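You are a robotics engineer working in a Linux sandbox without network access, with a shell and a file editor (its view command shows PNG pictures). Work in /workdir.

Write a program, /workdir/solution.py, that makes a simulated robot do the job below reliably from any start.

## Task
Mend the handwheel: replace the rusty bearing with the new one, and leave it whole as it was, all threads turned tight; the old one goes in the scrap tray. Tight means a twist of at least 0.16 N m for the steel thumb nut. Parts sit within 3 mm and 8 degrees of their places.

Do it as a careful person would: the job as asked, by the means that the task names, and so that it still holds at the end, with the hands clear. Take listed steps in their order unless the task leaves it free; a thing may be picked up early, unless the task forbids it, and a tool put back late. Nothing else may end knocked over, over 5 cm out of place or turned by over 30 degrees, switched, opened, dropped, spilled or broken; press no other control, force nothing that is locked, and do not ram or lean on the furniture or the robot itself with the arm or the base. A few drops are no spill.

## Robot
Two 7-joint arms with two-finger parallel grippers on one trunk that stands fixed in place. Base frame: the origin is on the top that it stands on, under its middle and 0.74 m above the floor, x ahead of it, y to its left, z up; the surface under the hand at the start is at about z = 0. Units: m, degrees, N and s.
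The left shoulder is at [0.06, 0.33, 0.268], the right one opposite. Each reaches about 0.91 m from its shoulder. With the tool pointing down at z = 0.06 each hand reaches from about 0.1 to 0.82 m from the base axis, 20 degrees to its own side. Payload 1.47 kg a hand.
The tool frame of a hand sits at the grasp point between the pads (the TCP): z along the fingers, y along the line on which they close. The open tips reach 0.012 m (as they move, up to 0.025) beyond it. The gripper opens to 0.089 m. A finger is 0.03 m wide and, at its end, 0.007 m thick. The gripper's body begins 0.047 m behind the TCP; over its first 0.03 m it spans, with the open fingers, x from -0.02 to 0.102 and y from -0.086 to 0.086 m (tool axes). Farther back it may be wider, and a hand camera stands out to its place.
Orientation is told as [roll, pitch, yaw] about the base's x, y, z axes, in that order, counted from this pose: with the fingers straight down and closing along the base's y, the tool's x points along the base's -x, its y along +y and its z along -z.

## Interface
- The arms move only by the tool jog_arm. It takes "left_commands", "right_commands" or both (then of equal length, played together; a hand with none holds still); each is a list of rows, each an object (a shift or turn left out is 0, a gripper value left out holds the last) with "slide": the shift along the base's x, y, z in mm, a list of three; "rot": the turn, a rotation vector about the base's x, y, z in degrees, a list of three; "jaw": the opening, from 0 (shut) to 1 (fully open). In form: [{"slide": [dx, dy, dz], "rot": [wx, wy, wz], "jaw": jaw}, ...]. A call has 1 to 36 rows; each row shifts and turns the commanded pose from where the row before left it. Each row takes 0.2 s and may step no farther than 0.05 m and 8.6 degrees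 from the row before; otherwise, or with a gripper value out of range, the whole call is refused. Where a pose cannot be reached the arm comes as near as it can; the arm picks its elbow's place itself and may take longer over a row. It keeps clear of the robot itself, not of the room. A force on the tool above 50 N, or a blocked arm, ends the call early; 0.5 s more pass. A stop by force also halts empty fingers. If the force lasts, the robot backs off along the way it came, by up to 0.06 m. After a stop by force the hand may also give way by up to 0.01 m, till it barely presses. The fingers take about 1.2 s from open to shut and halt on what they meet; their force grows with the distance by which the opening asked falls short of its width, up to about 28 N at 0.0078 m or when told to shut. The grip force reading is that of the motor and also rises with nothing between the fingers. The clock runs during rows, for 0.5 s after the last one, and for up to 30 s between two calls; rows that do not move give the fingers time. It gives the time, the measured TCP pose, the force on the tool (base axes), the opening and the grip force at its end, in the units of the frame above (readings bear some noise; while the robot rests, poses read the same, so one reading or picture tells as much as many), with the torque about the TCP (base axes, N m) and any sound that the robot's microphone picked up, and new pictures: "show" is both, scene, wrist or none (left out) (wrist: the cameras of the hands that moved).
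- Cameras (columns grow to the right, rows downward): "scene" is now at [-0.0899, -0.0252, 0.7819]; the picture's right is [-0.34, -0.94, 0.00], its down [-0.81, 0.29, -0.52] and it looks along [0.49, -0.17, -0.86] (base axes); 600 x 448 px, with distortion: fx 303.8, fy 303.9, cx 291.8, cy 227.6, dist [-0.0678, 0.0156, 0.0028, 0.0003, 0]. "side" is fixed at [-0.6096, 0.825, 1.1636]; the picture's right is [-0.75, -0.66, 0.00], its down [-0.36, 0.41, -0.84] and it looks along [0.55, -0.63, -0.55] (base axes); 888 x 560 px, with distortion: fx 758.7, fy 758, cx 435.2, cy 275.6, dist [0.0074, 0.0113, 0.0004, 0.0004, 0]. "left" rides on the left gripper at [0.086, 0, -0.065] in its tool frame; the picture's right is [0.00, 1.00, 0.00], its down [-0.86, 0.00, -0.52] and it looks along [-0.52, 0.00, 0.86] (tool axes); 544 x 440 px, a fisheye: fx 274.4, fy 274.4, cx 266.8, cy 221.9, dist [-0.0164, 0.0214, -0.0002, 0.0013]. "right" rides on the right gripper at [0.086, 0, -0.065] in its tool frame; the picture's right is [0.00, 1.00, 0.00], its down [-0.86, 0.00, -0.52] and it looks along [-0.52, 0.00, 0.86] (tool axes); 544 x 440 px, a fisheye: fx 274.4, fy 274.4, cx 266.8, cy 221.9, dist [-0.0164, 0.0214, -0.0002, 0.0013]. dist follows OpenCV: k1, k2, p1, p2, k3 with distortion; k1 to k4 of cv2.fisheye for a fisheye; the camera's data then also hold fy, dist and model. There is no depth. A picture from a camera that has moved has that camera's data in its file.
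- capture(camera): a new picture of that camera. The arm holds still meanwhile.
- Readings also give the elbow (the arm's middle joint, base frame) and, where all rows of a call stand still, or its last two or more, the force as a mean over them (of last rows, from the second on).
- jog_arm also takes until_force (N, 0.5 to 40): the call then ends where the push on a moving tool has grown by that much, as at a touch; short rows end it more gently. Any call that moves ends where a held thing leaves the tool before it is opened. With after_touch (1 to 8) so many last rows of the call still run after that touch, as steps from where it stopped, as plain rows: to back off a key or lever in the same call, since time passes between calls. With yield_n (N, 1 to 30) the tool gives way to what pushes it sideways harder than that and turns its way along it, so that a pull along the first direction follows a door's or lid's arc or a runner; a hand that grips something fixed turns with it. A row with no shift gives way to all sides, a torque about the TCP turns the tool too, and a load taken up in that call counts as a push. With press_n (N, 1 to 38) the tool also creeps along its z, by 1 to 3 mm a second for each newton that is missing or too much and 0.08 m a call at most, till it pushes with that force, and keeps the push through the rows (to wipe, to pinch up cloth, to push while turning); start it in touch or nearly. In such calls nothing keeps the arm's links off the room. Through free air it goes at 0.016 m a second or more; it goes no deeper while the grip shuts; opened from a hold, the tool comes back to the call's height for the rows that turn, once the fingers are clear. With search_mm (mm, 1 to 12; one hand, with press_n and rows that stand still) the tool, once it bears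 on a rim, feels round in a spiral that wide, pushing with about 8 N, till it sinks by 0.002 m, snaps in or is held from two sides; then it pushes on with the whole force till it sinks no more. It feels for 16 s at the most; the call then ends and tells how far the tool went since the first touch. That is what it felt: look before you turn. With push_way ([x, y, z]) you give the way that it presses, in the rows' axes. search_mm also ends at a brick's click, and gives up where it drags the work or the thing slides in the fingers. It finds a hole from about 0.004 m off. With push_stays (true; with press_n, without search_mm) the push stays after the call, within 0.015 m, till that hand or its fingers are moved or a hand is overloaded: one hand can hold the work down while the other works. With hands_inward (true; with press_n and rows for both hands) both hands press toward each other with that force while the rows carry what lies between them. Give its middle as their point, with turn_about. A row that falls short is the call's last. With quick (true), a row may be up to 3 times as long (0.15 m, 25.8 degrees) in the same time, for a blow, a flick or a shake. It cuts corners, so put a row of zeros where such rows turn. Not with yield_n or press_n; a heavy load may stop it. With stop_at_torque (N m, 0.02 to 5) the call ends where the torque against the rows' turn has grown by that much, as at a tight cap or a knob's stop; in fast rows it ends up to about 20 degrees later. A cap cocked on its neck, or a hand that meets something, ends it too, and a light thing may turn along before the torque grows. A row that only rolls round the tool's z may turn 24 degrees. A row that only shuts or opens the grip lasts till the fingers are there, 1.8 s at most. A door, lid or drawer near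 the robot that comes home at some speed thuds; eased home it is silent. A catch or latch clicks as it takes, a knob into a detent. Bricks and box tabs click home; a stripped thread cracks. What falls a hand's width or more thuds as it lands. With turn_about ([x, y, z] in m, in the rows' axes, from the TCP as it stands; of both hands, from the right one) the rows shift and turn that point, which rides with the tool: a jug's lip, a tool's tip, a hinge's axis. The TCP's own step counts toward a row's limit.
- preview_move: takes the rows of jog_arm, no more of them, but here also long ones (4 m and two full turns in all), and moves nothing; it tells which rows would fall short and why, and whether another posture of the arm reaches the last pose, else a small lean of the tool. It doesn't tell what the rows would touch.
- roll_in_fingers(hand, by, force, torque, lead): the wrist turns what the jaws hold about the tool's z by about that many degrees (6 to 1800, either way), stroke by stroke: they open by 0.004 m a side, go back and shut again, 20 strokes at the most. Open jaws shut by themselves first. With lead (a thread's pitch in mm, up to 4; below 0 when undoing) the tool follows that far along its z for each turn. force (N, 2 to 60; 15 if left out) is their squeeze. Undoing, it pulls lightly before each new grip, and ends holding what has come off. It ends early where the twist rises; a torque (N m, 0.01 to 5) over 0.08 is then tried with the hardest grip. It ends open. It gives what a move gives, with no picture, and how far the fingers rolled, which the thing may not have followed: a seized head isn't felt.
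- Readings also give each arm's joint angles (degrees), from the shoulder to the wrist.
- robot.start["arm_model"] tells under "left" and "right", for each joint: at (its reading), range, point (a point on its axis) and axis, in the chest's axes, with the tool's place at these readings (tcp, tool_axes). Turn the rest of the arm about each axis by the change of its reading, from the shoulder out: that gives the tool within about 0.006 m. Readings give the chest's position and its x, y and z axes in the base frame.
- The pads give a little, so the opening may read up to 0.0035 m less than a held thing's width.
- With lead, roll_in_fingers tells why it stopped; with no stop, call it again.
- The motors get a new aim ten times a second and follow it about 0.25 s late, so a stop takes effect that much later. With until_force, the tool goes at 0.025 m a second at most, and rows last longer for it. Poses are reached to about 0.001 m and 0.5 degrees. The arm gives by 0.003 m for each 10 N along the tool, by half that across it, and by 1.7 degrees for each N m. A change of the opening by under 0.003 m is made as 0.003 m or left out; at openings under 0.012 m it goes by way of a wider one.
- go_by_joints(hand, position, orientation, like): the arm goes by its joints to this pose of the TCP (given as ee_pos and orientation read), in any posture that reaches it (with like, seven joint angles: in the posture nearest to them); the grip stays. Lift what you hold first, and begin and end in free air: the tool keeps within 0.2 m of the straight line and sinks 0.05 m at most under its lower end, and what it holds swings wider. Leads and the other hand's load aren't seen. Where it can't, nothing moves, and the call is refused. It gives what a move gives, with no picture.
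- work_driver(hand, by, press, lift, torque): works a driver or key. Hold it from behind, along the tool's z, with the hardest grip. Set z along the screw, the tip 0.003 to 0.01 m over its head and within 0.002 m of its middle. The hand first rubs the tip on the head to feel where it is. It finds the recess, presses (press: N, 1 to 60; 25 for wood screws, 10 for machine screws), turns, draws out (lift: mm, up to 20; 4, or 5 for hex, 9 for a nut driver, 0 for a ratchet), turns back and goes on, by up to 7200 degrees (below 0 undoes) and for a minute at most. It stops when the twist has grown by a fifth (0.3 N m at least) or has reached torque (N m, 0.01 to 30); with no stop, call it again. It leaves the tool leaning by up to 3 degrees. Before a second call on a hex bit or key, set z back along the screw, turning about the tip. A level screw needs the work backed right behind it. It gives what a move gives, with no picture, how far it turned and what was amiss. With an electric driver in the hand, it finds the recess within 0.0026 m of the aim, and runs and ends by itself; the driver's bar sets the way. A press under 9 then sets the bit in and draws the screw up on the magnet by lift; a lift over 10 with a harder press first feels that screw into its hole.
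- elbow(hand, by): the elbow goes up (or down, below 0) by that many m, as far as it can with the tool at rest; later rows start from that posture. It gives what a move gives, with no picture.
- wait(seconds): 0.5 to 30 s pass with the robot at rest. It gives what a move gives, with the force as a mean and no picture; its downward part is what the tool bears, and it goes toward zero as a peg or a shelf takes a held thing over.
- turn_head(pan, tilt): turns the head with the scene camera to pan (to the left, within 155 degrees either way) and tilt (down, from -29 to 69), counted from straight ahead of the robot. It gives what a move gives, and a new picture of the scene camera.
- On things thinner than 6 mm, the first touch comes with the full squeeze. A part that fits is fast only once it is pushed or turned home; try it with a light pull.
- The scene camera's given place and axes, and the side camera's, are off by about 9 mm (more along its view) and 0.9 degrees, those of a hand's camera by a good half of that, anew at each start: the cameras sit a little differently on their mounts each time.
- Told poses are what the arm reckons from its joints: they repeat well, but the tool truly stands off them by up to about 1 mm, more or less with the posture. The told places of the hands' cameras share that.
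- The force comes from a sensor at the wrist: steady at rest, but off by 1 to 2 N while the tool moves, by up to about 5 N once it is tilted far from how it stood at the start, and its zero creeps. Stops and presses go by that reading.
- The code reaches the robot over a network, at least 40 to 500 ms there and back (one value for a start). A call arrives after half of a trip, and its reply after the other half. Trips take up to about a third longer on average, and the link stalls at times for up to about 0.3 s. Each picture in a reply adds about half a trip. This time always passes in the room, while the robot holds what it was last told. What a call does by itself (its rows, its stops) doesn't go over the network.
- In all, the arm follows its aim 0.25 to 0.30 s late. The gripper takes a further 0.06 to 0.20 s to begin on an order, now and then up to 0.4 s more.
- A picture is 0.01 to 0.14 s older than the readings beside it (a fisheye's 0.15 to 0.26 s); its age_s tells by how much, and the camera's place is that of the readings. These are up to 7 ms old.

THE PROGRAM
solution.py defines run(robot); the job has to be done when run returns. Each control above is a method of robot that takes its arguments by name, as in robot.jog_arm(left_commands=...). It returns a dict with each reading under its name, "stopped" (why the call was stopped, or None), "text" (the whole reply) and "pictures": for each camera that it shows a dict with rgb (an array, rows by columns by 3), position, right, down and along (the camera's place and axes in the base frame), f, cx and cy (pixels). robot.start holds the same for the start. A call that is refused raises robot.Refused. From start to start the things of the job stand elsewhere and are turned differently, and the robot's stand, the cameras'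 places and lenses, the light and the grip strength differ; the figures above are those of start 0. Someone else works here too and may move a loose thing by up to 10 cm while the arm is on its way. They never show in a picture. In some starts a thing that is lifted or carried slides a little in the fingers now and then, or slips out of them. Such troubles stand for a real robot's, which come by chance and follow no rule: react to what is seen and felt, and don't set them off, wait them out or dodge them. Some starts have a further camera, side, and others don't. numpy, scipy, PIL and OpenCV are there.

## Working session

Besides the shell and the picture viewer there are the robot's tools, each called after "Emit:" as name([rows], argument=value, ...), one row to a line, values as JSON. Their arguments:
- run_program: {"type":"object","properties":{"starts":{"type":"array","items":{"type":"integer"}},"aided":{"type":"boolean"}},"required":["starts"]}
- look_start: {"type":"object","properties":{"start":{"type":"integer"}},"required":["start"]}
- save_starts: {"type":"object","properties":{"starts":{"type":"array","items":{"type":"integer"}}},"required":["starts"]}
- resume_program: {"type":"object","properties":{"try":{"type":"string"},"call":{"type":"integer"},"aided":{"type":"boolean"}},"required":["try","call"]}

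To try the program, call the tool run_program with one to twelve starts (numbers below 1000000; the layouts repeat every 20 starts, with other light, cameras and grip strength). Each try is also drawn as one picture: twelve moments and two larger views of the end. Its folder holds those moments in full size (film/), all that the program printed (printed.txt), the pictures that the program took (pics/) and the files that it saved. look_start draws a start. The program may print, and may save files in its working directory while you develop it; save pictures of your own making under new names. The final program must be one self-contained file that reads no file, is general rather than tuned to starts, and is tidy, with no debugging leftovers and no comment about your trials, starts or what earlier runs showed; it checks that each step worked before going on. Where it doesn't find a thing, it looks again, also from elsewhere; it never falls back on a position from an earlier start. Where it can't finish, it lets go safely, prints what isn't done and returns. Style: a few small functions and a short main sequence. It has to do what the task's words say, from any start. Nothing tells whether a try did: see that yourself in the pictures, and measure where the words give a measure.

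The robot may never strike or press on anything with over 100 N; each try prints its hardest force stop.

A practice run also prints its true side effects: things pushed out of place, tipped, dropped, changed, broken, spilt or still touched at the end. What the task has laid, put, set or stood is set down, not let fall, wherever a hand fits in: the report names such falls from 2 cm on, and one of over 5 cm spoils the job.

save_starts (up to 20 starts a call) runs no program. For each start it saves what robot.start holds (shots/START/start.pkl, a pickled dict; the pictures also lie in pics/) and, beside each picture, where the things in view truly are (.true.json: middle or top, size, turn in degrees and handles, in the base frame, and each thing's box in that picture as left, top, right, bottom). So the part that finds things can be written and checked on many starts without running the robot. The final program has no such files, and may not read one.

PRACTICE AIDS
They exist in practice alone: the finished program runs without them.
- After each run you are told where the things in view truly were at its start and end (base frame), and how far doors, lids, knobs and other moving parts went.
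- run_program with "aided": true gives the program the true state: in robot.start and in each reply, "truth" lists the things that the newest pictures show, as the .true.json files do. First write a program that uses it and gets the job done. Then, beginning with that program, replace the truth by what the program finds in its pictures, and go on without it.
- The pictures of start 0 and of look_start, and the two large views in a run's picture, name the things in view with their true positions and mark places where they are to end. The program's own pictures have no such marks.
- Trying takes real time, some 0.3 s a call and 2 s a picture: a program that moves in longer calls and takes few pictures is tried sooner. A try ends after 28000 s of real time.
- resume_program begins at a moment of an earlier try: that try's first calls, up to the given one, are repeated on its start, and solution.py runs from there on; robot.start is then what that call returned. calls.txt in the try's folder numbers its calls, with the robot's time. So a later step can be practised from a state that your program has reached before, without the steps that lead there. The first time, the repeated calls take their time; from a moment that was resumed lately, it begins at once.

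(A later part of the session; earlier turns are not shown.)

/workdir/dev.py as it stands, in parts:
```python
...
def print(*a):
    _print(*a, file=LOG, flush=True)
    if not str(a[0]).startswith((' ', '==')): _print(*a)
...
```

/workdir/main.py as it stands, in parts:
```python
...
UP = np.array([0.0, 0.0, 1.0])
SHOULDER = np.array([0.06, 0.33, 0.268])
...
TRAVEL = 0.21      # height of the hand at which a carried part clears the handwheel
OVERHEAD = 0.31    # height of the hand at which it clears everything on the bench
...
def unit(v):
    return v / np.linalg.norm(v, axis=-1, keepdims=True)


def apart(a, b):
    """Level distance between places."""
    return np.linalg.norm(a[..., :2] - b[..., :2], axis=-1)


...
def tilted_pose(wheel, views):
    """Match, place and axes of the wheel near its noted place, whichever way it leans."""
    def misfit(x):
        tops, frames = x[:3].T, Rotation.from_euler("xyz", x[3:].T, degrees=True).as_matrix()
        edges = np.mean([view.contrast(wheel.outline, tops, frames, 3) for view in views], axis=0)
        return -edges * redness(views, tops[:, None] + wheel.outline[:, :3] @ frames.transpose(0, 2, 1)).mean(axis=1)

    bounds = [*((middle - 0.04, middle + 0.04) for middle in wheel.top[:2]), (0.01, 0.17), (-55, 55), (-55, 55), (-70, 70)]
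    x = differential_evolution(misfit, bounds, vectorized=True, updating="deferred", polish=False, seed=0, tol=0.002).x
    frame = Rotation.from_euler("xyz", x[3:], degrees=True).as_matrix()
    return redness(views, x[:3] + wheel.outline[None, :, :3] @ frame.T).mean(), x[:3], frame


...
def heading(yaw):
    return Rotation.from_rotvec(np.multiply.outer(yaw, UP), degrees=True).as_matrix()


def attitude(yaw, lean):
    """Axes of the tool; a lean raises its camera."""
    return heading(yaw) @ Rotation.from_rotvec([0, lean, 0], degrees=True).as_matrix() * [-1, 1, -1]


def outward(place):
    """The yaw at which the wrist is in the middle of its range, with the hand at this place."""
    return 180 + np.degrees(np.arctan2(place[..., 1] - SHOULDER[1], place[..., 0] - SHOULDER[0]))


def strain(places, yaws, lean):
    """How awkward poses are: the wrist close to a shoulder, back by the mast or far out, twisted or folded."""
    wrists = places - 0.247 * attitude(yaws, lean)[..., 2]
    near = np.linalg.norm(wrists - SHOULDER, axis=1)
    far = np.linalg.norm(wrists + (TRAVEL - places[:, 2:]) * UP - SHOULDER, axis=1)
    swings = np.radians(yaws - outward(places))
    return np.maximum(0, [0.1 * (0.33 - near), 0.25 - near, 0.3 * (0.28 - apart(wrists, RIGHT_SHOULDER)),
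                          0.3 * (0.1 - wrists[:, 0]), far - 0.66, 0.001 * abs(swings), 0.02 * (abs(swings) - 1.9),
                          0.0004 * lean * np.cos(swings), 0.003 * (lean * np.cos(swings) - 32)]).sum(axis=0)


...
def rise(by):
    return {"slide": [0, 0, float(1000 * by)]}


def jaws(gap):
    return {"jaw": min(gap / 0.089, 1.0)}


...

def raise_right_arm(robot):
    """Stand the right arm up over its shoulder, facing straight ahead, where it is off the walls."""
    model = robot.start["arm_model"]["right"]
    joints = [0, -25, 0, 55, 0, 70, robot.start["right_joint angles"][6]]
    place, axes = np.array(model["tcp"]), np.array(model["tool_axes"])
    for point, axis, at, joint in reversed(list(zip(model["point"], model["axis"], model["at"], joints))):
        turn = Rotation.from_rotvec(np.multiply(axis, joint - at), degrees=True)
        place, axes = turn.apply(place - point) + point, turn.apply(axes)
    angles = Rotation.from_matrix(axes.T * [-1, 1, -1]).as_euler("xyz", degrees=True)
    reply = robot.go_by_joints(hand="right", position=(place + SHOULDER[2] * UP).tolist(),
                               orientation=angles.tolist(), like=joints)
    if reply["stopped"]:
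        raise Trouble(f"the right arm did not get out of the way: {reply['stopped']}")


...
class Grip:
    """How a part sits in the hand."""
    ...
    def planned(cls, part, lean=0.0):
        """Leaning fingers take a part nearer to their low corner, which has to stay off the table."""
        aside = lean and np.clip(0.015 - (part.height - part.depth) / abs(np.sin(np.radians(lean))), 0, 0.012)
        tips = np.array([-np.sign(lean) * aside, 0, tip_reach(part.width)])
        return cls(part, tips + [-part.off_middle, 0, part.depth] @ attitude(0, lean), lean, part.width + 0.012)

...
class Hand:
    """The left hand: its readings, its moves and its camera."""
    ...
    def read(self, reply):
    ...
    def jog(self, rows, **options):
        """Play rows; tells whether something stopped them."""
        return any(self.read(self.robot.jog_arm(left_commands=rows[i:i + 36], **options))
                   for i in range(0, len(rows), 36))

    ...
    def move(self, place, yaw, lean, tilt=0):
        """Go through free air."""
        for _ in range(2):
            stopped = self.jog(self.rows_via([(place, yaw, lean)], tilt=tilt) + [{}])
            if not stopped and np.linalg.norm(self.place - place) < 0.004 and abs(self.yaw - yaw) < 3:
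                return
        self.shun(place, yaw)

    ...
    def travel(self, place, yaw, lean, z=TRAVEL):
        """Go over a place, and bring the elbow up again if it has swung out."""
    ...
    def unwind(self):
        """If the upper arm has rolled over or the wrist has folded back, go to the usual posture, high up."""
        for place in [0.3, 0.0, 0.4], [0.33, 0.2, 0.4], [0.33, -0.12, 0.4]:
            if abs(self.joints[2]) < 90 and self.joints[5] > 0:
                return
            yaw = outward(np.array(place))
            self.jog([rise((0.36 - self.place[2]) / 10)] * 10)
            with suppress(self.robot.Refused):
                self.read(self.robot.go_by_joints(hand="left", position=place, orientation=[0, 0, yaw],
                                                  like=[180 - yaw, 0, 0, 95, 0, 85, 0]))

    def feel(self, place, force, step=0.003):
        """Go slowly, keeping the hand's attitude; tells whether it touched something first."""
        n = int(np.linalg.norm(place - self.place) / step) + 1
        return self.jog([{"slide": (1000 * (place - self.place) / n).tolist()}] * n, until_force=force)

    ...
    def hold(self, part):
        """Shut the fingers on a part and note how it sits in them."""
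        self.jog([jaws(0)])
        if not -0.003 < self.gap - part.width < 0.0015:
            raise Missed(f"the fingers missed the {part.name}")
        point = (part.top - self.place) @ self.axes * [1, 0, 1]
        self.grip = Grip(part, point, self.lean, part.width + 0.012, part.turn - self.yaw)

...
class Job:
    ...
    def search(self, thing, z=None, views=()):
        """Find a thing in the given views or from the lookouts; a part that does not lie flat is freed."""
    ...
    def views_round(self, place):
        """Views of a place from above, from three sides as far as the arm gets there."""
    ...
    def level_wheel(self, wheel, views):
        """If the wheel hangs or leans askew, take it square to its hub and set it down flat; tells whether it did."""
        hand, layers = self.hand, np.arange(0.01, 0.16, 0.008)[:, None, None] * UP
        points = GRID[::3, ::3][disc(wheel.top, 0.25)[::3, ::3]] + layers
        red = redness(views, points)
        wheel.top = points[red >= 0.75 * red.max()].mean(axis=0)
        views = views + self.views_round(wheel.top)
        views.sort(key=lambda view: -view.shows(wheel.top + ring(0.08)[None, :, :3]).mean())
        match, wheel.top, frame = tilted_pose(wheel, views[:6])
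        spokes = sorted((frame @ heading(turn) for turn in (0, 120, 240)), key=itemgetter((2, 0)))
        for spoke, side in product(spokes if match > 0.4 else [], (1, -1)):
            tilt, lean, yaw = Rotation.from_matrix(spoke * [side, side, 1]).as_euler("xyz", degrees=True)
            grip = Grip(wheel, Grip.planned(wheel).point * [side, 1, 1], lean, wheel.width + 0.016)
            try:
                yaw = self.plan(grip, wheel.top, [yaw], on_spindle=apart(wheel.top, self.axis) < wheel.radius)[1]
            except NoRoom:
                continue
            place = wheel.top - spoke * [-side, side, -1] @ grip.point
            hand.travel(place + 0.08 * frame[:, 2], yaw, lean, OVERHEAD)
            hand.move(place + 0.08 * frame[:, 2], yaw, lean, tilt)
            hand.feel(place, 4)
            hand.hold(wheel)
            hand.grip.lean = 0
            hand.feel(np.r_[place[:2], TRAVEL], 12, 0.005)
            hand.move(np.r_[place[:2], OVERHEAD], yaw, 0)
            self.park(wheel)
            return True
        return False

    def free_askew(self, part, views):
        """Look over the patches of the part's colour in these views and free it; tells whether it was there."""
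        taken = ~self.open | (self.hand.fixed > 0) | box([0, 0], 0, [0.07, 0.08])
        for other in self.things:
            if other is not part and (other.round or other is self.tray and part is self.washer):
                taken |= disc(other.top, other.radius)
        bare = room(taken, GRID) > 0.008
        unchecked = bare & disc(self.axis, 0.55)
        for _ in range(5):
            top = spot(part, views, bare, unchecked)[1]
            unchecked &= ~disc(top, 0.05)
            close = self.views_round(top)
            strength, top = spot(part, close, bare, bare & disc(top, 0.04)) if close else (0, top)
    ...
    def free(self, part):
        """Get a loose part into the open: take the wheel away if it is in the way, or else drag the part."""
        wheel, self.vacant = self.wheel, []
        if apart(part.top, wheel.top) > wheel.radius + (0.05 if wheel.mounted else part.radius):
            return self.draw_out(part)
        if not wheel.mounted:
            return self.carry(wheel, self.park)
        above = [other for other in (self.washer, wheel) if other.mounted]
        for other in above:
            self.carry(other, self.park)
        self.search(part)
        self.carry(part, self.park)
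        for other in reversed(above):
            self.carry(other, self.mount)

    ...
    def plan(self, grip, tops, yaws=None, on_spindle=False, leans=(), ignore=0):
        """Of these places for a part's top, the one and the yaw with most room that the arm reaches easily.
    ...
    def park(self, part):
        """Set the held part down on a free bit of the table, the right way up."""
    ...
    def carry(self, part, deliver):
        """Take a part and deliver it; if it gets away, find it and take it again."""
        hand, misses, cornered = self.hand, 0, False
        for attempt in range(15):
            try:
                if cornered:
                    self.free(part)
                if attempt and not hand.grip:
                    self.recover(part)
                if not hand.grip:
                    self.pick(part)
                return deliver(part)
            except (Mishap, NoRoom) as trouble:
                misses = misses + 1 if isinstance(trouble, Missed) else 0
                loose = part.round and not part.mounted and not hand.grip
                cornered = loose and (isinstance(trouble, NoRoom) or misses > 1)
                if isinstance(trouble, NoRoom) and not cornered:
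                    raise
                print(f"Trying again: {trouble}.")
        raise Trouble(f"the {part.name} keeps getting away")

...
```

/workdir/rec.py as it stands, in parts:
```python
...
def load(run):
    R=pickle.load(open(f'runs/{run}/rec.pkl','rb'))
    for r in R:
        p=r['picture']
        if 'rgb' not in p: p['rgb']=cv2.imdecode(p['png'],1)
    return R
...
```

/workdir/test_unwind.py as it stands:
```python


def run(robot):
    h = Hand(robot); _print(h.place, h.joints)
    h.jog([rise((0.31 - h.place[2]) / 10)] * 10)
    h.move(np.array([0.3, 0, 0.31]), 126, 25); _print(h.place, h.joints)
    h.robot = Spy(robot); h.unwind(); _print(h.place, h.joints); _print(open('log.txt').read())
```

```bash
cd /workdir && cp main.py main_v038.py && cat > p39.py <<'EOF'
s = open('main.py').read()
def rep(a, b):
    global s
    assert s.count(a) == 1, (s.count(a), a)
    s = s.replace(a, b)

rep('''def strain(places, yaws, lean):
    """How awkward poses are: the wrist close to a shoulder, back by the mast or far out, twisted or folded."""
    wrists = places - 0.247 * attitude(yaws, lean)[..., 2]
''', '''def wrist_bend(wrists, pointing):
    """How far the fingers point down from the line of the forearm, with the elbow up."""
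    out = wrists - SHOULDER
    span = np.linalg.norm(out, axis=1)
    forearm = np.arcsin(out[:, 2] / span) - np.arccos(np.minimum((span ** 2 + 0.035) / (0.704 * span), 1)) - 0.22
    return np.degrees(forearm - np.arctan2(pointing[:, 2], (pointing[:, :2] * unit(out[:, :2])).sum(axis=1)))


def strain(places, yaws, lean):
    """How awkward poses are: the wrist close to a shoulder, back by the mast or far out, twisted or folded."""
    pointing = attitude(yaws, lean)[..., 2]
    wrists = places - 0.247 * pointing
''')
rep('''0.0004 * lean * np.cos(swings), 0.003 * (lean * np.cos(swings) - 32)]).sum(axis=0)''',
    '''0.0004 * lean * np.cos(swings), 0.003 * (15 - wrist_bend(wrists, pointing))]).sum(axis=0)''')
rep('''def raise_right_arm(robot):
    """Stand the right arm up over its shoulder, facing straight ahead, where it is off the walls."""
    model = robot.start["arm_model"]["right"]
    joints = [0, -25, 0, 55, 0, 70, robot.start["right_joint angles"][6]]
''', '''def go_to_joints(robot, side, joints):
    model = robot.start["arm_model"][side]
''')
rep('''    reply = robot.go_by_joints(hand="right", position=(place + SHOULDER[2] * UP).tolist(),
                               orientation=angles.tolist(), like=joints)
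''', '''    return robot.go_by_joints(hand=side, position=(place + SHOULDER[2] * UP).tolist(),
                              orientation=angles.tolist(), like=joints)


def raise_right_arm(robot):
    """Stand the right arm up over its shoulder, facing straight ahead, where it is off the walls."""
    reply = go_to_joints(robot, "right", [0, -25, 0, 55, 0, 70, robot.start["right_joint angles"][6]])
''')
rep('''        for place in [0.3, 0.0, 0.4], [0.33, 0.2, 0.4], [0.33, -0.12, 0.4]:
            if abs(self.joints[2]) < 90 and self.joints[5] > 0:
                return
            yaw = outward(np.array(place))
            self.jog([rise((0.36 - self.place[2]) / 10)] * 10)
            with suppress(self.robot.Refused):
                self.read(self.robot.go_by_joints(hand="left", position=place, orientation=[0, 0, yaw],
                                                  like=[180 - yaw, 0, 0, 95, 0, 85, 0]))
''', '''        if abs(self.joints[2]) > 90 or self.joints[5] < 0:
            self.jog([rise((0.36 - self.place[2]) / 10)] * 10)
            for joints in np.linspace(self.joints, [50, 0, 0, 95, 0, 85, 0], 4)[1:]:
                with suppress(self.robot.Refused):
                    self.read(go_to_joints(self.robot, "left", joints.tolist()))
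''')

# wheel
rep('''    x = differential_evolution(misfit, bounds, vectorized=True, updating="deferred", polish=False, seed=0, tol=0.002).x
''', '''    x = min((differential_evolution(misfit, bounds, vectorized=True, updating="deferred", polish=False, seed=seed, tol=0.002)
             for seed in range(3)), key=itemgetter("fun")).x
''')
rep('''        match, wheel.top, frame = tilted_pose(wheel, views[:6])
        spokes = sorted((frame @ heading(turn) for turn in (0, 120, 240)), key=itemgetter((2, 0)))
        for spoke, side in product(spokes if match > 0.4 else [], (1, -1)):
            tilt, lean, yaw = Rotation.from_matrix(spoke * [side, side, 1]).as_euler("xyz", degrees=True)
            grip = Grip(wheel, Grip.planned(wheel).point * [side, 1, 1], lean, wheel.width + 0.016)
            try:
                yaw = self.plan(grip, wheel.top, [yaw], on_spindle=apart(wheel.top, self.axis) < wheel.radius)[1]
            except NoRoom:
                continue
            place = wheel.top - spoke * [-side, side, -1] @ grip.point
            hand.travel(place + 0.08 * frame[:, 2], yaw, lean, OVERHEAD)
            hand.move(place + 0.08 * frame[:, 2], yaw, lean, tilt)
            hand.feel(place, 4)
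            hand.hold(wheel)
            hand.grip.lean = 0
            hand.feel(np.r_[place[:2], TRAVEL], 12, 0.005)
            hand.move(np.r_[place[:2], OVERHEAD], yaw, 0)
            self.park(wheel)
            return True
        return False
''', '''        match, wheel.top, frame = tilted_pose(wheel, views[:6])
        spokes = sorted((frame @ heading(turn) for turn in (0, 120, 240)), key=itemgetter((2, 0)))
        for spoke, side in product(spokes if match > 0.4 else [], (1, -1)):
            with suppress(NoRoom, Missed):
                self.take_square(wheel, spoke, side)
                break
        else:
            return False
        hand.feel(np.r_[hand.place[:2], TRAVEL], 12, 0.005)
        hand.move(np.r_[hand.place[:2], OVERHEAD], hand.yaw, 0)
        self.park(wheel)
        return True

    def take_square(self, wheel, spoke, side):
        """Grip the wheel's hub along its axis, beside the spoke with these axes, the camera on either side."""
        hand, gap = self.hand, wheel.width + 0.016
        tilt, lean, yaw = Rotation.from_matrix(spoke * [side, side, 1]).as_euler("xyz", degrees=True)
        grip = Grip(wheel, Grip.planned(wheel).point * [side, 1, 1], lean, gap)
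        place = wheel.top - spoke * [-side, side, -1] @ grip.point
        above = place + 0.08 * spoke[:, 2]
        yaw = self.plan(grip, wheel.top, [yaw], on_spindle=apart(wheel.top, self.axis) < wheel.radius)[1]
        hand.jog([jaws(gap)])
        hand.travel(above, yaw, lean, OVERHEAD)
        hand.move(above, yaw, lean, tilt)
        hand.feel(place, 4)
        try:
            hand.hold(wheel)
        except Missed:
            hand.jog([jaws(gap)])
            hand.move(above, yaw, lean, tilt)
            raise
        hand.grip.lean = 0
''')
rep('''        wheel, self.vacant = self.wheel, []
        if apart(''', '''        wheel, self.vacant = self.wheel, []
        if part is wheel:
            return self.level_wheel(wheel, self.views_round(wheel.top))
        if apart(''')
rep('''                loose = part.round and not part.mounted and not hand.grip
''', '''                loose = not part.mounted and not hand.grip
''')
open('main.py', 'w').write(s)
EOF
python3 p39.py && cat > t39.py <<'EOF'
import re, glob, numpy as np
exec(open('main.py').read())
rows=[]
for f in sorted(glob.glob('runs/03[34]_*/log.txt')+glob.glob('runs/02[456]_*/log.txt')+['runs/038_start67/log.txt']):
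    for l in open(f):
        m=re.search(r'#(\d+) .*until_force=\d p\[([^]]*)\] o\[([^]]*)\].* J\[([^]]*)\]',l)
        if m:
            p,o,J=(np.array(eval(m[i])) for i in (2,3,4))
            z=attitude(np.array([o[2]]),o[1])[...,2]
            rows.append((wrist_bend(p-0.247*z,z)[0],J[5],J[4],J[2],o[1],f[5:16],m[1]))
rows.sort()
print(len(rows))
for r in rows[:60:2]: print('%.0f J6 %d J5 %d J3 %d lean %.0f %s %s'%r)
print(np.percentile([r[0] for r in rows],[1,5,25,50]))
EOF
python3 t39.py; cat test_wheel.py; cat test_flip.py
```

```text
1167
-43 J6 51 J5 -129 J3 0 lean 65 026_start51 99
-21 J6 46 J5 97 J3 40 lean 65 026_start47 415
-20 J6 56 J5 99 J3 19 lean 65 026_start47 407
-19 J6 61 J5 102 J3 2 lean 65 026_start47 369
-19 J6 -2 J5 -26 J3 58 lean 65 024_start53 318
-6 J6 3 J5 119 J3 8 lean 30 033_start63 181
-2 J6 -14 J5 34 J3 41 lean 30 033_start54 212
-1 J6 -13 J5 34 J3 41 lean 30 033_start54 211
7 J6 18 J5 78 J3 26 lean -25 024_start53 204
8 J6 20 J5 76 J3 2 lean -25 024_start53 212
9 J6 23 J5 79 J3 -2 lean 30 034_start35 181
13 J6 12 J5 -60 J3 -8 lean 30 034_start62 182
18 J6 34 J5 -75 J3 24 lean 30 033_start54 182
21 J6 49 J5 -68 J3 -68 lean -0 025_start43 239
21 J6 58 J5 -74 J3 -74 lean -0 025_start43 249
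21 J6 25 J5 -24 J3 -23 lean -0 025_start41 328
21 J6 43 J5 -64 J3 -68 lean -0 025_start41 319
21 J6 50 J5 -68 J3 -68 lean 0 025_start43 201
21 J6 43 J5 -74 J3 54 lean -25 026_start48 296
22 J6 33 J5 -66 J3 28 lean -25 026_start48 247
22 J6 24 J5 15 J3 15 lean 0 026_start43 162
22 J6 21 J5 14 J3 21 lean 0 026_start52 263
22 J6 21 J5 6 J3 7 lean -0 033_start63 249
22 J6 58 J5 -73 J3 -58 lean -25 025_start41 269
22 J6 23 J5 13 J3 16 lean 0 026_start43 180
22 J6 98 J5 -90 J3 -90 lean -0 025_start46 126
22 J6 27 J5 23 J3 23 lean -0 025_start41 441
22 J6 98 J5 -89 J3 -90 lean 0 025_start51 89
22 J6 34 J5 -48 J3 1 lean -25 025_start41 392
22 J6 20 J5 3 J3 3 lean 0 026_start43 292
[-3.236089   22.45499267 28.21285947 40.28028213]


# ======== test: let the wheel fall askew and fetch it again; tip parts off their edges
def _run(robot):
    job = Job(robot); raise_right_arm(robot); job.survey(); hand, wheel = job.hand, job.wheel
    for part in job.nut, job.washer: job.carry(part, job.park)
    rng = np.random.default_rng(int(abs(robot.start['pictures']['left']['position'][0]) * 1e5) + int(abs(job.new.top[1]) * 1e5))
    def fetch(part):
        state = [0]
        def pick(p, f=job.pick):
            if not state[0]: state[0] = 1; raise Mishap('TEST')
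            return f(p)
        job.pick = pick; job.carry(part, job.park); del job.pick
        hand.look(); print('FETCHED', _ts(part.name))
    for how in 'stud', 'stud', 'tray':
        job.carry(wheel, lambda part: None)
        base, r, z = {'stud': (job.axis, rng.uniform(0.008, 0.04), 0.16), 'tray': (job.tray.top, 0.085, 0.05)}[how]
        for _ in range(30):
            p = np.r_[base[:2], z] + heading(rng.uniform(0, 360))[:, 0] * r
            if room(hand.fixed, p * [1, 1, 0]) < 0.08 and how == 'tray': continue
            try: top, yaw = job.plan(hand.grip, p, on_spindle=how == 'stud'); break
            except NoRoom: pass
        try:
            hand.travel(hand.grip.hand_for(top, yaw), yaw, 0); hand.feel(hand.grip.hand_for(top, yaw), 3, 0.005)
            hand.jog([jaws(hand.part_with().width + 0.03)]); hand.jog([rise(0.02)] * 6)
        except Mishap: pass
        hand.look(); print('PUT wheel', how, _ts('wheel'))
        try: fetch(wheel)
        except Trouble as t: print('FAILED', t, _ts('wheel')); return
    part = (job.nut, job.new)[rng.integers(2)]
    job.carry(part, job.park); g = Grip.planned(part, -45); yaw = job.plan(g, part.top)[1]
    hand.jog([jaws(part.width + 0.02)]); hand.travel(g.hand_for(part.top, yaw), yaw, -45); hand.move(g.hand_for(part.top + 0.03 * UP, yaw), yaw, -45)
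    hand.feel(g.hand_for(part.top, yaw), 4); hand.hold(part); job.lift(part)
    top, yaw = job.plan(Grip.planned(part, 45), GRID[::8, ::8][(disc(job.axis, 0.25) & (GRID[..., 0] > 0.2) & ~disc(job.tray.top, 0.1))[::8, ::8]] + 0.02 * UP)
    hand.travel(top, yaw, 45); hand.move(np.r_[top[:2], 0.08], yaw, 45); hand.feel(np.r_[top[:2], 0.01], 2, 0.002)
    hand.let_go(); hand.look(); print('PUT', part.name, 'edge', _ts(part.name)); fetch(part)


# ======== test: turn parts over on purpose, then fetch them
_wrap(Job, 'turn_over', _say)
def _su(f, v, part):
    r = f(v, part); print(' SIDE', part.name, '#%d' % v.picture['n'], r, _ts(part.name)); return r
_wrap(View, 'side_up', _su)
def _flip(job, part):
    def deliver(part):
        yaw = job.plan(job.hand.grip, GRID[::8, ::8][(disc(job.axis, 0.32) & (GRID[..., 0] > 0.1))[::8, ::8]] + part.height * UP, leans=ROCK)
        top, yaw = yaw; hand = job.hand
        hand.travel(hand.grip.hand_for(top, yaw), yaw, hand.grip.lean); hand.check_grip(); job.lower_onto(top, yaw); hand.let_go(); job.turn_over(part, yaw)
    job.carry(part, deliver); job.hand.look(); print('PUT', _ts(part.name))
    job.recover(part); job.carry(part, job.park); job.hand.look(); print('FETCHED', _ts(part.name))
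def _run(robot):
    job = Job(robot); raise_right_arm(robot); job.survey()
    try:
        _flip(job, job.nut)
        for part in job.washer, job.wheel: job.carry(part, job.park)
        _flip(job, job.dial)
    except Trouble as t:
        print('FAILED', t)
```

```bash
cd /workdir && python3 - <<'EOF'
import pickle
S=pickle.load(open('shots/0/start.pkl','rb'))
open('test_unwind.py','w').write('''

def _run(robot):
    robot.start = dict(robot.start, arm_model=%r)
    hand = Hand(robot); hand.unwind(); print('J', hand.joints, hand.place)
''' % S['arm_model'])
EOF
cat main.py dev.py test_unwind.py > solution.py; sed -n '556,559p' runs/038_start67/calls.txt | cut -c1-200
```

```text
556 1019.2 s jog_arm
557 1021.6 s jog_arm
558 1024.4 s jog_arm
559 1027.5 s jog_arm
```

Emit:
resume_program(try="038_start67", call=557, aided=true)

```text
start 67: the program ran to its end; ended at 1027 s after 4 calls; force stops 0; side effects: hw bearing is still touched; picture: runs/039_start67/film.png
truly, at the start (base frame, m): new bearing middle [0.218, -0.161, 0.007], turned -73.0 degrees; graduated dial middle [0.232, 0.12, 0.086], turned -90.0 degrees; red handwheel middle [0.232, 0.12, 0.13], turned -90.0 degrees; brass washer middle [0.232, 0.12, 0.125], turned -90.0 degrees; steel thumb nut middle [0.232, 0.12, 0.136], turned -90.0 degrees; rusty bearing middle [0.232, 0.12, 0.057], turned -90.0 degrees; scrap tray top [0.402, -0.07, 0.004], turned 90.0 degrees; scrap tray middle [0.402, -0.07, 0.012], turned -90.0 degrees; handwheel leaflet middle [0.524, 0.23, 0.133], turned -102.0 degrees
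truly, at the end (base frame, m): new bearing middle [0.34, -0.349, 0.439], turned -54.0 degrees; graduated dial middle [0.232, 0.12, 0.086], turned -93.0 degrees; red handwheel middle [0.321, 0.27, 0.034], turned -13.0 degrees; brass washer middle [0.28, -0.071, 0.003], turned -99.0 degrees; steel thumb nut middle [0.201, -0.051, 0.009], turned -176.0 degrees; rusty bearing middle [0.232, 0.12, 0.057], turned -90.0 degrees; scrap tray top [0.402, -0.07, 0.004], turned 90.0 degrees
J [26.9, 25.2, 61.8, 87.1, 92.5, -17.4, -111.2] [ 0.3331 -0.3281  0.4467]
```

```bash
cd /workdir && cut -c1-400 runs/039_start67/log.txt; cat runs/039_start67/calls.txt | tail -5
```

```text
== unwind
  #1 1024s jog10  p[0.2171, -0.1499, 0.3586] o[-0.2, 29.9, 93.0] F[0.4, 0.1, -1.3] M[-0.01, 0.03, -0.06] g0.0408 J[12, 40, 98, 85, 131, -70, -161] 
  #2 1027s go_0  p[0.3331, -0.3281, 0.4467] o[0.4, 74.2, 106.8] F[-0.2, -1.1, -2.0] M[-0.03, -0.05, 0.06] g0.0408 J[27, 25, 62, 87, 92, -17, -111] 
  REFUSED go_by_joints it found no way there; nothing moved
  REFUSED go_by_joints it found no way there; nothing moved
J [26.9, 25.2, 61.8, 87.1, 92.5, -17.4, -111.2] [ 0.3331 -0.3281  0.4467]
555 1017.0 s jog_arm
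556 1019.2 s jog_arm
557 1021.6 s jog_arm
558 1024.4 s jog_arm
559 1026.6 s go_by_joints
```

```bash
cd /workdir && python3 - <<'EOF'
import pickle
S=pickle.load(open('shots/0/start.pkl','rb'))
open('test_unwind.py','w').write('''

def _run(robot):
    robot.start = dict(robot.start, arm_model=%r)
    hand = Hand(robot); hand.jog([rise((0.36 - hand.place[2]) / 10)] * 10)
    for joints in np.linspace(hand.joints, [50, 0, 0, 95, 0, 85, 0], 11)[1:]:
        print('  want', joints)
        with suppress(robot.Refused):
            hand.read(go_to_joints(robot, "left", joints.tolist()))
    print('J', hand.joints, hand.place)
''' % S['arm_model'])
EOF
cat main.py dev.py test_unwind.py > solution.py
```

```text
(no output)
```

Emit:
resume_program(try="038_start67", call=557, aided=true)

```text
start 67: the program ran to its end; ended at 1038 s after 11 calls; force stops 0; side effects: hw bearing is still touched; picture: runs/040_start67/film.png
truly, at the start (base frame, m): new bearing middle [0.218, -0.161, 0.007], turned -73.0 degrees; graduated dial middle [0.232, 0.12, 0.086], turned -90.0 degrees; red handwheel middle [0.232, 0.12, 0.13], turned -90.0 degrees; brass washer middle [0.232, 0.12, 0.125], turned -90.0 degrees; steel thumb nut middle [0.232, 0.12, 0.136], turned -90.0 degrees; rusty bearing middle [0.232, 0.12, 0.057], turned -90.0 degrees; scrap tray top [0.402, -0.07, 0.004], turned 90.0 degrees; scrap tray middle [0.402, -0.07, 0.012], turned -90.0 degrees; handwheel leaflet middle [0.524, 0.23, 0.133], turned -102.0 degrees
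truly, at the end (base frame, m): new bearing middle [0.365, -0.033, 0.338], turned -34.0 degrees; graduated dial middle [0.232, 0.12, 0.086], turned -93.0 degrees; red handwheel middle [0.321, 0.27, 0.034], turned -13.0 degrees; brass washer middle [0.28, -0.071, 0.003], turned -99.0 degrees; steel thumb nut middle [0.201, -0.051, 0.009], turned -176.0 degrees; rusty bearing middle [0.232, 0.12, 0.057], turned -90.0 degrees; scrap tray top [0.402, -0.07, 0.004], turned 90.0 degrees; scrap tray middle [0.402, -0.07, 0.012], turned -90.0 degrees; handwheel leaflet middle [0.524, 0.23, 0.133], turned -102.0 degrees
J [32.0, -0.2, 17.9, 95.3, 0.1, 84.8, -0.2] [ 0.3663 -0.0345  0.3613]
```

```bash
cd /workdir && cut -c1-250 runs/040_start67/log.txt
```

```text
  #1 1024s jog10  p[0.2171, -0.1499, 0.3586] o[-0.2, 29.9, 93.0] F[0.4, 0.1, -1.3] M[-0.01, 0.03, -0.06] g0.0408 J[12, 40, 98, 85, 131, -70, -161] 
  want [  16.07   35.55   87.75   86.09  117.72  -54.68 -144.9 ]
  #2 1026s go_0  p[0.2736, -0.2192, 0.3627] o[-4.8, 44.7, 102.9] F[-0.2, -0.8, -1.1] M[0.12, -0.03, 0.02] g0.0408 J[16, 35, 87, 86, 119, -54, -145] 
  want [  19.84   31.6    78.     87.08  104.64  -39.16 -128.8 ]
  #3 1027s go_0  p[0.3163, -0.2746, 0.3939] o[-4.3, 59.9, 107.5] F[-0.1, -0.8, -1.7] M[0.0, -0.04, 0.02] g0.0408 J[20, 31, 77, 87, 106, -38, -129] 
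  want [  23.61   27.65   68.25   88.07   91.56  -23.64 -112.7 ]
  #4 1028s go_0  p[0.3333, -0.3173, 0.434] o[-0.9, 71.6, 107.6] F[-0.6, -0.8, -1.6] M[0.01, -0.06, 0.09] g0.0408 J[23, 29, 70, 88, 92, -25, -114] 
  want [ 27.38  23.7   58.5   89.06  78.48  -8.12 -96.6 ]
  #5 1030s go_0  p[0.3247, -0.3452, 0.4669] o[2.8, 77.5, 103.3] F[-0.1, -0.9, -1.4] M[0.01, -0.04, 0.04] g0.0408 J[27, 24, 59, 90, 76, -8, -95] 
  want [ 31.15  19.75  48.75  90.05  65.4    7.4  -80.5 ]
  #6 1031s go_0  p[0.302, -0.3567, 0.4779] o[6.9, 75.8, 98.0] F[-0.4, -1.2, -1.7] M[0.0, -0.04, 0.04] g0.0408 J[31, 20, 49, 90, 65, 7, -80] 
  want [ 34.92  15.8   39.    91.04  52.32  22.92 -64.4 ]
  #7 1032s go_0  p[0.2823, -0.3457, 0.4642] o[11.5, 66.7, 95.3] F[-0.2, -1.1, -0.8] M[0.14, -0.05, 0.02] g0.0408 J[33, 16, 41, 91, 51, 23, -64] 
  want [ 38.69  11.85  29.25  92.03  39.24  38.44 -48.3 ]
  #8 1034s go_0  p[0.2788, -0.3095, 0.4314] o[14.5, 51.9, 96.4] F[-0.1, -0.9, -1.4] M[0.09, -0.03, -0.03] g0.0408 J[38, 12, 30, 92, 39, 38, -48] 
  want [ 42.46   7.9   19.5   93.02  26.16  53.96 -32.2 ]
  #9 1035s go_0  p[0.2973, -0.2447, 0.3943] o[14.6, 33.9, 102.0] F[-0.2, -0.8, -0.7] M[0.16, -0.06, -0.01] g0.0408 J[37, 8, 26, 93, 25, 54, -31] 
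  want [ 46.23   3.95   9.75  94.01  13.08  69.48 -16.1 ]
  #10 1036s go_0  p[0.3314, -0.1517, 0.3688] o[10.2, 15.5, 112.7] F[0.2, -0.2, -0.8] M[0.08, 0.01, -0.04] g0.0408 J[35, 4, 21, 94, 12, 69, -16] 
  want [50.  0.  0. 95.  0. 85.  0.]
  #11 1038s go_0  p[0.3663, -0.0345, 0.3613] o[0.1, 0.1, 129.9] F[-0.1, 0.1, -0.7] M[0.0, -0.04, -0.02] g0.0408 J[32, 0, 18, 95, 0, 85, 0] 
J [32.0, -0.2, 17.9, 95.3, 0.1, 84.8, -0.2] [ 0.3663 -0.0345  0.3613]
```

```bash
cd /workdir && sed -i 's/np.linspace(self.joints, \[50, 0, 0, 95, 0, 85, 0\], 4)\[1:\]/np.linspace(self.joints, [30, 0, 0, 95, 0, 85, 0], 11)[1:]/' main.py && grep -n "30, 0, 0, 95" main.py && cat main.py dev.py > solution.py
```

```text
487:            for joints in np.linspace(self.joints, [30, 0, 0, 95, 0, 85, 0], 11)[1:]:
```

Emit:
run_program(starts=[47,67,63,54,71,72,73,74,75,76,77,78], aided=true)

```text
start 47: the program ran to its end; ended at 665 s after 408 calls; force stops 0; side effects: none; picture: runs/041_start47/film.png
truly, at the start (base frame, m): new bearing middle [0.218, -0.161, 0.007], turned -73.0 degrees; graduated dial middle [0.232, 0.12, 0.086], turned -90.0 degrees; red handwheel middle [0.232, 0.12, 0.13], turned -90.0 degrees; brass washer middle [0.232, 0.12, 0.125], turned -90.0 degrees; steel thumb nut middle [0.232, 0.12, 0.136], turned -90.0 degrees; rusty bearing middle [0.232, 0.12, 0.057], turned -90.0 degrees; scrap tray top [0.402, -0.07, 0.004], turned 90.0 degrees; handwheel leaflet middle [0.524, 0.23, 0.133], turned -102.0 degrees; scrap tray middle [0.402, -0.07, 0.012], turned -90.0 degrees
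truly, at the end (base frame, m): new bearing middle [0.232, 0.12, 0.057], turned -97.0 degrees; graduated dial middle [0.232, 0.12, 0.086], turned -93.0 degrees; red handwheel middle [0.232, 0.12, 0.13], turned -89.0 degrees; brass washer middle [0.232, 0.12, 0.125], turned -89.0 degrees; steel thumb nut middle [0.232, 0.12, 0.136], turned -42.0 degrees; rusty bearing middle [0.403, -0.069, 0.011], turned -148.0 degrees; scrap tray top [0.402, -0.07, 0.004], turned 90.0 degrees; handwheel leaflet middle [0.524, 0.23, 0.133], turned -102.0 degrees; scrap tray middle [0.402, -0.07, 0.012], turned -90.0 degrees

start 67: the program ran to its end; ended at 699 s after 385 calls; force stops 0; side effects: none; picture: runs/041_start67/film.png
truly, at the start (base frame, m): new bearing middle [0.218, -0.161, 0.007], turned -73.0 degrees; graduated dial middle [0.232, 0.12, 0.086], turned -90.0 degrees; red handwheel middle [0.232, 0.12, 0.13], turned -90.0 degrees; brass washer middle [0.232, 0.12, 0.125], turned -90.0 degrees; steel thumb nut middle [0.232, 0.12, 0.136], turned -90.0 degrees; rusty bearing middle [0.232, 0.12, 0.057], turned -90.0 degrees; scrap tray top [0.402, -0.07, 0.004], turned 90.0 degrees; scrap tray middle [0.402, -0.07, 0.012], turned -90.0 degrees; handwheel leaflet middle [0.524, 0.23, 0.133], turned -102.0 degrees
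truly, at the end (base frame, m): new bearing middle [0.232, 0.12, 0.057], turned -97.0 degrees; graduated dial middle [0.232, 0.12, 0.086], turned -91.0 degrees; red handwheel middle [0.232, 0.12, 0.13], turned -90.0 degrees; brass washer middle [0.233, 0.12, 0.125], turned -88.0 degrees; steel thumb nut middle [0.232, 0.12, 0.136], turned -37.0 degrees; rusty bearing middle [0.403, -0.07, 0.011], turned 78.0 degrees; scrap tray top [0.402, -0.07, 0.004], turned 90.0 degrees; handwheel leaflet middle [0.524, 0.23, 0.133], turned -102.0 degrees; scrap tray middle [0.402, -0.07, 0.012], turned -90.0 degrees

start 63: the program ran to its end; ended at 770 s after 417 calls; force stops 0; side effects: none; picture: runs/041_start63/film.png
truly, at the start (base frame, m): new bearing middle [0.267, 0.02, 0.007], turned -111.0 degrees; graduated dial middle [0.232, 0.12, 0.086], turned -90.0 degrees; red handwheel middle [0.232, 0.12, 0.13], turned -90.0 degrees; brass washer middle [0.232, 0.12, 0.125], turned -90.0 degrees; steel thumb nut middle [0.232, 0.12, 0.136], turned -90.0 degrees; rusty bearing middle [0.232, 0.12, 0.057], turned -90.0 degrees; scrap tray top [0.171, -0.125, 0.004], turned -2.0 degrees; handwheel leaflet middle [0.473, 0.061, 0.133], turned -95.0 degrees; scrap tray middle [0.171, -0.125, 0.012], turned 178.0 degrees; short spacer middle [0.282, 0.495, 0.012], turned -90.0 degrees
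truly, at the end (base frame, m): new bearing middle [0.232, 0.12, 0.057], turned 59.0 degrees; graduated dial middle [0.232, 0.12, 0.086], turned -89.0 degrees; red handwheel middle [0.232, 0.12, 0.13], turned -89.0 degrees; brass washer middle [0.233, 0.12, 0.125], turned -168.0 degrees; steel thumb nut middle [0.232, 0.12, 0.136], turned -37.0 degrees; rusty bearing middle [0.172, -0.126, 0.011], turned -40.0 degrees; scrap tray top [0.171, -0.125, 0.004], turned -2.0 degrees; handwheel leaflet middle [0.473, 0.061, 0.133], turned -95.0 degrees; scrap tray middle [0.171, -0.125, 0.012], turned 178.0 degrees
Trying again: the washer slipped out of the fingers.
Trying again: the washer had to be moved first.

start 54: the program ran to its end; ended at 614 s after 377 calls; force stops 1, the hardest at 50 N; side effects: none; picture: runs/041_start54/film.png
truly, at the start (base frame, m): new bearing middle [0.129, -0.178, 0.007], turned -120.0 degrees; graduated dial middle [0.132, 0.02, 0.086], turned -90.0 degrees; red handwheel middle [0.132, 0.02, 0.13], turned -90.0 degrees; brass washer middle [0.132, 0.02, 0.125], turned -90.0 degrees; steel thumb nut middle [0.132, 0.02, 0.136], turned -90.0 degrees; rusty bearing middle [0.132, 0.02, 0.057], turned -90.0 degrees; scrap tray top [0.302, -0.17, 0.004], turned 90.0 degrees; handwheel leaflet middle [0.48, -0.009, 0.133], turned -94.0 degrees; scrap tray middle [0.302, -0.17, 0.012], turned -90.0 degrees
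truly, at the end (base frame, m): new bearing middle [0.132, 0.02, 0.057], turned -130.0 degrees; graduated dial middle [0.132, 0.02, 0.086], turned -90.0 degrees; red handwheel middle [0.132, 0.02, 0.13], turned -90.0 degrees; brass washer middle [0.133, 0.02, 0.125], turned -89.0 degrees; steel thumb nut middle [0.132, 0.02, 0.136], turned -44.0 degrees; rusty bearing middle [0.303, -0.17, 0.011], turned 73.0 degrees; scrap tray top [0.302, -0.17, 0.004], turned 90.0 degrees; scrap tray middle [0.302, -0.17, 0.012], turned -90.0 degrees; handwheel leaflet middle [0.48, -0.009, 0.133], turned -94.0 degrees

start 71: the program ran to its end; ended at 676 s after 386 calls; force stops 0; side effects: none; picture: runs/041_start71/film.png
truly, at the start (base frame, m): new bearing middle [0.282, 0.021, 0.007], turned 25.0 degrees; graduated dial middle [0.182, 0.07, 0.086], turned -90.0 degrees; red handwheel middle [0.182, 0.07, 0.13], turned -90.0 degrees; brass washer middle [0.182, 0.07, 0.125], turned -90.0 degrees; steel thumb nut middle [0.182, 0.07, 0.136], turned -90.0 degrees; rusty bearing middle [0.182, 0.07, 0.057], turned -90.0 degrees; scrap tray top [0.251, -0.101, 0.004], turned -76.0 degrees; handwheel leaflet middle [0.471, 0.053, 0.133], turned -76.0 degrees; scrap tray middle [0.251, -0.101, 0.012], turned 104.0 degrees; short spacer middle [0.232, 0.445, 0.012], turned -90.0 degrees
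truly, at the end (base frame, m): new bearing middle [0.182, 0.07, 0.057], turned -33.0 degrees; graduated dial middle [0.182, 0.07, 0.086], turned -89.0 degrees; red handwheel middle [0.182, 0.07, 0.13], turned -89.0 degrees; brass washer middle [0.183, 0.07, 0.125], turned -106.0 degrees; steel thumb nut middle [0.182, 0.07, 0.136], turned -103.0 degrees; rusty bearing middle [0.251, -0.101, 0.011], turned -77.0 degrees; scrap tray top [0.251, -0.101, 0.004], turned -76.0 degrees; scrap tray middle [0.251, -0.101, 0.012], turned 104.0 degrees; handwheel leaflet middle [0.471, 0.053, 0.133], turned -76.0 degrees
Trying again: the dial slipped out of the fingers.

start 72: the program ran to its end; ended at 362 s after 676 calls; force stops 0; side effects: none; picture: runs/041_start72/film.png
truly, at the start (base frame, m): new bearing middle [0.037, -0.175, 0.007], turned -126.0 degrees; graduated dial middle [0.132, 0.02, 0.086], turned -90.0 degrees; red handwheel middle [0.132, 0.02, 0.13], turned -90.0 degrees; brass washer middle [0.132, 0.02, 0.125], turned -90.0 degrees; steel thumb nut middle [0.132, 0.02, 0.136], turned -90.0 degrees; rusty bearing middle [0.132, 0.02, 0.057], turned -90.0 degrees; scrap tray top [0.302, -0.17, 0.004], turned 90.0 degrees; handwheel leaflet middle [0.474, 0.006, 0.133], turned -87.0 degrees; scrap tray middle [0.302, -0.17, 0.012], turned -90.0 degrees
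truly, at the end (base frame, m): new bearing middle [0.037, -0.175, 0.007], turned -126.0 degrees; black collar middle [0.241, 0.03, 0.006], turned -132.0 degrees; graduated dial middle [0.2, -0.09, 0.01], turned -145.0 degrees; red handwheel middle [0.301, 0.29, 0.034], turned -174.0 degrees; brass washer middle [0.281, 0.089, 0.003], turned -141.0 degrees; steel thumb nut middle [0.28, -0.03, 0.009], turned -141.0 degrees; rusty bearing middle [0.303, -0.17, 0.011], turned 73.0 degrees; scrap tray top [0.302, -0.17, 0.004], turned 90.0 degrees; scrap tray middle [0.302, -0.17, 0.012], turned -90.0 degrees; handwheel leaflet middle [0.474, 0.006, 0.133], turned -87.0 degrees
Trying again: the hand finds no room round the new bearing.
Stopped: the new bearing lies out of the fingers' reach. Not done: put on the new bearing, put on the collar, put on the dial, put on the wheel, put on the washer, start the nut, tighten the nut, inspect the handwheel.

start 73: the program ran to its end; ended at 590 s after 375 calls; force stops 0; side effects: none; picture: runs/041_start73/film.png
truly, at the start (base frame, m): new bearing middle [0.386, -0.128, 0.007], turned -171.0 degrees; graduated dial middle [0.282, -0.03, 0.086], turned -90.0 degrees; red handwheel middle [0.282, -0.03, 0.13], turned -90.0 degrees; brass washer middle [0.282, -0.03, 0.125], turned -90.0 degrees; steel thumb nut middle [0.282, -0.03, 0.136], turned -90.0 degrees; scrap tray top [0.231, -0.184, 0.004], turned 85.0 degrees; handwheel leaflet middle [0.589, 0.053, 0.133], turned -85.0 degrees; scrap tray middle [0.231, -0.184, 0.012], turned -95.0 degrees
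truly, at the end (base frame, m): new bearing middle [0.282, -0.03, 0.057], turned 169.0 degrees; graduated dial middle [0.282, -0.03, 0.086], turned -89.0 degrees; red handwheel middle [0.282, -0.03, 0.13], turned -90.0 degrees; brass washer middle [0.283, -0.03, 0.125], turned 165.0 degrees; steel thumb nut middle [0.282, -0.03, 0.136], turned -47.0 degrees; rusty bearing middle [0.23, -0.184, 0.011], turned -119.0 degrees; scrap tray top [0.231, -0.184, 0.004], turned 85.0 degrees; scrap tray middle [0.231, -0.184, 0.012], turned -95.0 degrees; handwheel leaflet middle [0.589, 0.053, 0.133], turned -85.0 degrees

start 74: the program ran to its end; ended at 650 s after 381 calls; force stops 0; side effects: none; picture: runs/041_start74/film.png
truly, at the start (base frame, m): new bearing middle [0.129, -0.178, 0.007], turned -120.0 degrees; black collar middle [0.132, 0.02, 0.07], turned -90.0 degrees; graduated dial middle [0.132, 0.02, 0.086], turned -90.0 degrees; red handwheel middle [0.132, 0.02, 0.13], turned -90.0 degrees; brass washer middle [0.132, 0.02, 0.125], turned -90.0 degrees; steel thumb nut middle [0.132, 0.02, 0.136], turned -90.0 degrees; rusty bearing middle [0.132, 0.02, 0.057], turned -90.0 degrees; scrap tray top [0.302, -0.17, 0.004], turned 90.0 degrees; handwheel leaflet middle [0.48, -0.01, 0.133], turned -94.0 degrees; scrap tray middle [0.302, -0.17, 0.012], turned -90.0 degrees
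truly, at the end (base frame, m): new bearing middle [0.132, 0.02, 0.057], turned -130.0 degrees; black collar middle [0.132, 0.02, 0.07], turned -90.0 degrees; graduated dial middle [0.132, 0.02, 0.086], turned -89.0 degrees; red handwheel middle [0.132, 0.02, 0.13], turned -90.0 degrees; brass washer middle [0.132, 0.019, 0.125], turned -89.0 degrees; steel thumb nut middle [0.132, 0.02, 0.136], turned -41.0 degrees; rusty bearing middle [0.304, -0.169, 0.011], turned 73.0 degrees; scrap tray top [0.302, -0.17, 0.004], turned 90.0 degrees; scrap tray middle [0.302, -0.17, 0.012], turned -90.0 degrees; handwheel leaflet middle [0.48, -0.01, 0.133], turned -94.0 degrees

start 75: the program ran to its end; ended at 619 s after 369 calls; force stops 0; side effects: none; picture: runs/041_start75/film.png
truly, at the start (base frame, m): new bearing middle [0.339, 0.042, 0.007], turned 160.0 degrees; graduated dial middle [0.232, 0.12, 0.086], turned -90.0 degrees; red handwheel middle [0.232, 0.12, 0.13], turned -90.0 degrees; brass washer middle [0.232, 0.12, 0.125], turned -90.0 degrees; steel thumb nut middle [0.232, 0.12, 0.136], turned -90.0 degrees; rusty bearing middle [0.232, 0.12, 0.057], turned -90.0 degrees; scrap tray top [0.22, -0.091, 0.004], turned -24.0 degrees; handwheel leaflet middle [0.538, 0.019, 0.133], turned -79.0 degrees; scrap tray middle [0.22, -0.091, 0.012], turned 156.0 degrees
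truly, at the end (base frame, m): new bearing middle [0.232, 0.12, 0.057], turned -54.0 degrees; graduated dial middle [0.232, 0.12, 0.086], turned -93.0 degrees; red handwheel middle [0.232, 0.12, 0.13], turned -90.0 degrees; brass washer middle [0.233, 0.12, 0.125], turned -14.0 degrees; steel thumb nut middle [0.232, 0.12, 0.136], turned -40.0 degrees; rusty bearing middle [0.22, -0.091, 0.011], turned -63.0 degrees; scrap tray top [0.22, -0.091, 0.004], turned -24.0 degrees; scrap tray middle [0.22, -0.091, 0.012], turned 156.0 degrees; handwheel leaflet middle [0.538, 0.019, 0.133], turned -79.0 degrees

start 76: the program ran to its end; ended at 596 s after 369 calls; force stops 0; side effects: none; picture: runs/041_start76/film.png
truly, at the start (base frame, m): new bearing middle [0.228, -0.106, 0.007], turned 142.0 degrees; graduated dial middle [0.282, 0.07, 0.086], turned -90.0 degrees; red handwheel middle [0.282, 0.07, 0.13], turned -90.0 degrees; brass washer middle [0.282, 0.07, 0.125], turned -90.0 degrees; steel thumb nut middle [0.282, 0.07, 0.136], turned -90.0 degrees; rusty bearing middle [0.282, 0.07, 0.057], turned -90.0 degrees; scrap tray top [0.452, -0.12, 0.004], turned 90.0 degrees; handwheel leaflet middle [0.595, 0.181, 0.133], turned -82.0 degrees; scrap tray middle [0.452, -0.12, 0.012], turned -90.0 degrees
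truly, at the end (base frame, m): new bearing middle [0.282, 0.07, 0.057], turned 162.0 degrees; graduated dial middle [0.282, 0.07, 0.086], turned -92.0 degrees; red handwheel middle [0.282, 0.07, 0.13], turned -90.0 degrees; brass washer middle [0.283, 0.07, 0.125], turned -90.0 degrees; steel thumb nut middle [0.282, 0.07, 0.136], turned -46.0 degrees; rusty bearing middle [0.451, -0.12, 0.011], turned 45.0 degrees; scrap tray top [0.452, -0.12, 0.004], turned 90.0 degrees; handwheel leaflet middle [0.595, 0.181, 0.133], turned -82.0 degrees; scrap tray middle [0.452, -0.12, 0.012], turned -90.0 degrees

start 77: the program ran to its end; ended at 704 s after 372 calls; force stops 0; side effects: none; picture: runs/041_start77/film.png
truly, at the start (base frame, m): new bearing middle [0.338, -0.041, 0.007], turned 91.0 degrees; graduated dial middle [0.282, 0.07, 0.086], turned -90.0 degrees; red handwheel middle [0.282, 0.07, 0.13], turned -90.0 degrees; brass washer middle [0.282, 0.07, 0.125], turned -90.0 degrees; steel thumb nut middle [0.282, 0.07, 0.136], turned -90.0 degrees; rusty bearing middle [0.282, 0.07, 0.057], turned -90.0 degrees; scrap tray top [0.452, -0.12, 0.004], turned 90.0 degrees; handwheel leaflet middle [0.586, 0.186, 0.133], turned -104.0 degrees; scrap tray middle [0.452, -0.12, 0.012], turned -90.0 degrees; short spacer middle [0.332, 0.445, 0.012], turned -90.0 degrees
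truly, at the end (base frame, m): new bearing middle [0.282, 0.07, 0.057], turned -100.0 degrees; graduated dial middle [0.282, 0.07, 0.086], turned -92.0 degrees; red handwheel middle [0.282, 0.07, 0.13], turned -90.0 degrees; brass washer middle [0.281, 0.07, 0.125], turned -35.0 degrees; steel thumb nut middle [0.282, 0.07, 0.136], turned -43.0 degrees; rusty bearing middle [0.453, -0.12, 0.011], turned 45.0 degrees; scrap tray top [0.452, -0.12, 0.004], turned 90.0 degrees; handwheel leaflet middle [0.586, 0.186, 0.133], turned -104.0 degrees; scrap tray middle [0.452, -0.12, 0.012], turned -90.0 degrees

start 78: the program ran to its end; ended at 770 s after 367 calls; force stops 0; side effects: none; picture: runs/041_start78/film.png
truly, at the start (base frame, m): new bearing middle [0.324, -0.06, 0.007], turned 106.0 degrees; graduated dial middle [0.232, -0.13, 0.086], turned -90.0 degrees; red handwheel middle [0.232, -0.13, 0.13], turned -90.0 degrees; brass washer middle [0.232, -0.13, 0.125], turned -90.0 degrees; steel thumb nut middle [0.232, -0.13, 0.136], turned -90.0 degrees; rusty bearing middle [0.232, -0.13, 0.057], turned -90.0 degrees; scrap tray top [0.31, -0.261, 0.004], turned -78.0 degrees; handwheel leaflet middle [0.533, -0.059, 0.133], turned -88.0 degrees; scrap tray middle [0.31, -0.261, 0.012], turned 102.0 degrees
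truly, at the end (base frame, m): new bearing middle [0.232, -0.13, 0.057], turned 77.0 degrees; graduated dial middle [0.232, -0.13, 0.086], turned -88.0 degrees; red handwheel middle [0.232, -0.13, 0.13], turned -90.0 degrees; brass washer middle [0.233, -0.13, 0.125], turned -91.0 degrees; steel thumb nut middle [0.232, -0.13, 0.136], turned -60.0 degrees; rusty bearing middle [0.31, -0.26, 0.011], turned -87.0 degrees; scrap tray top [0.31, -0.261, 0.004], turned -78.0 degrees; scrap tray middle [0.31, -0.261, 0.012], turned 102.0 degrees; handwheel leaflet middle [0.533, -0.059, 0.133], turned -88.0 degrees
```

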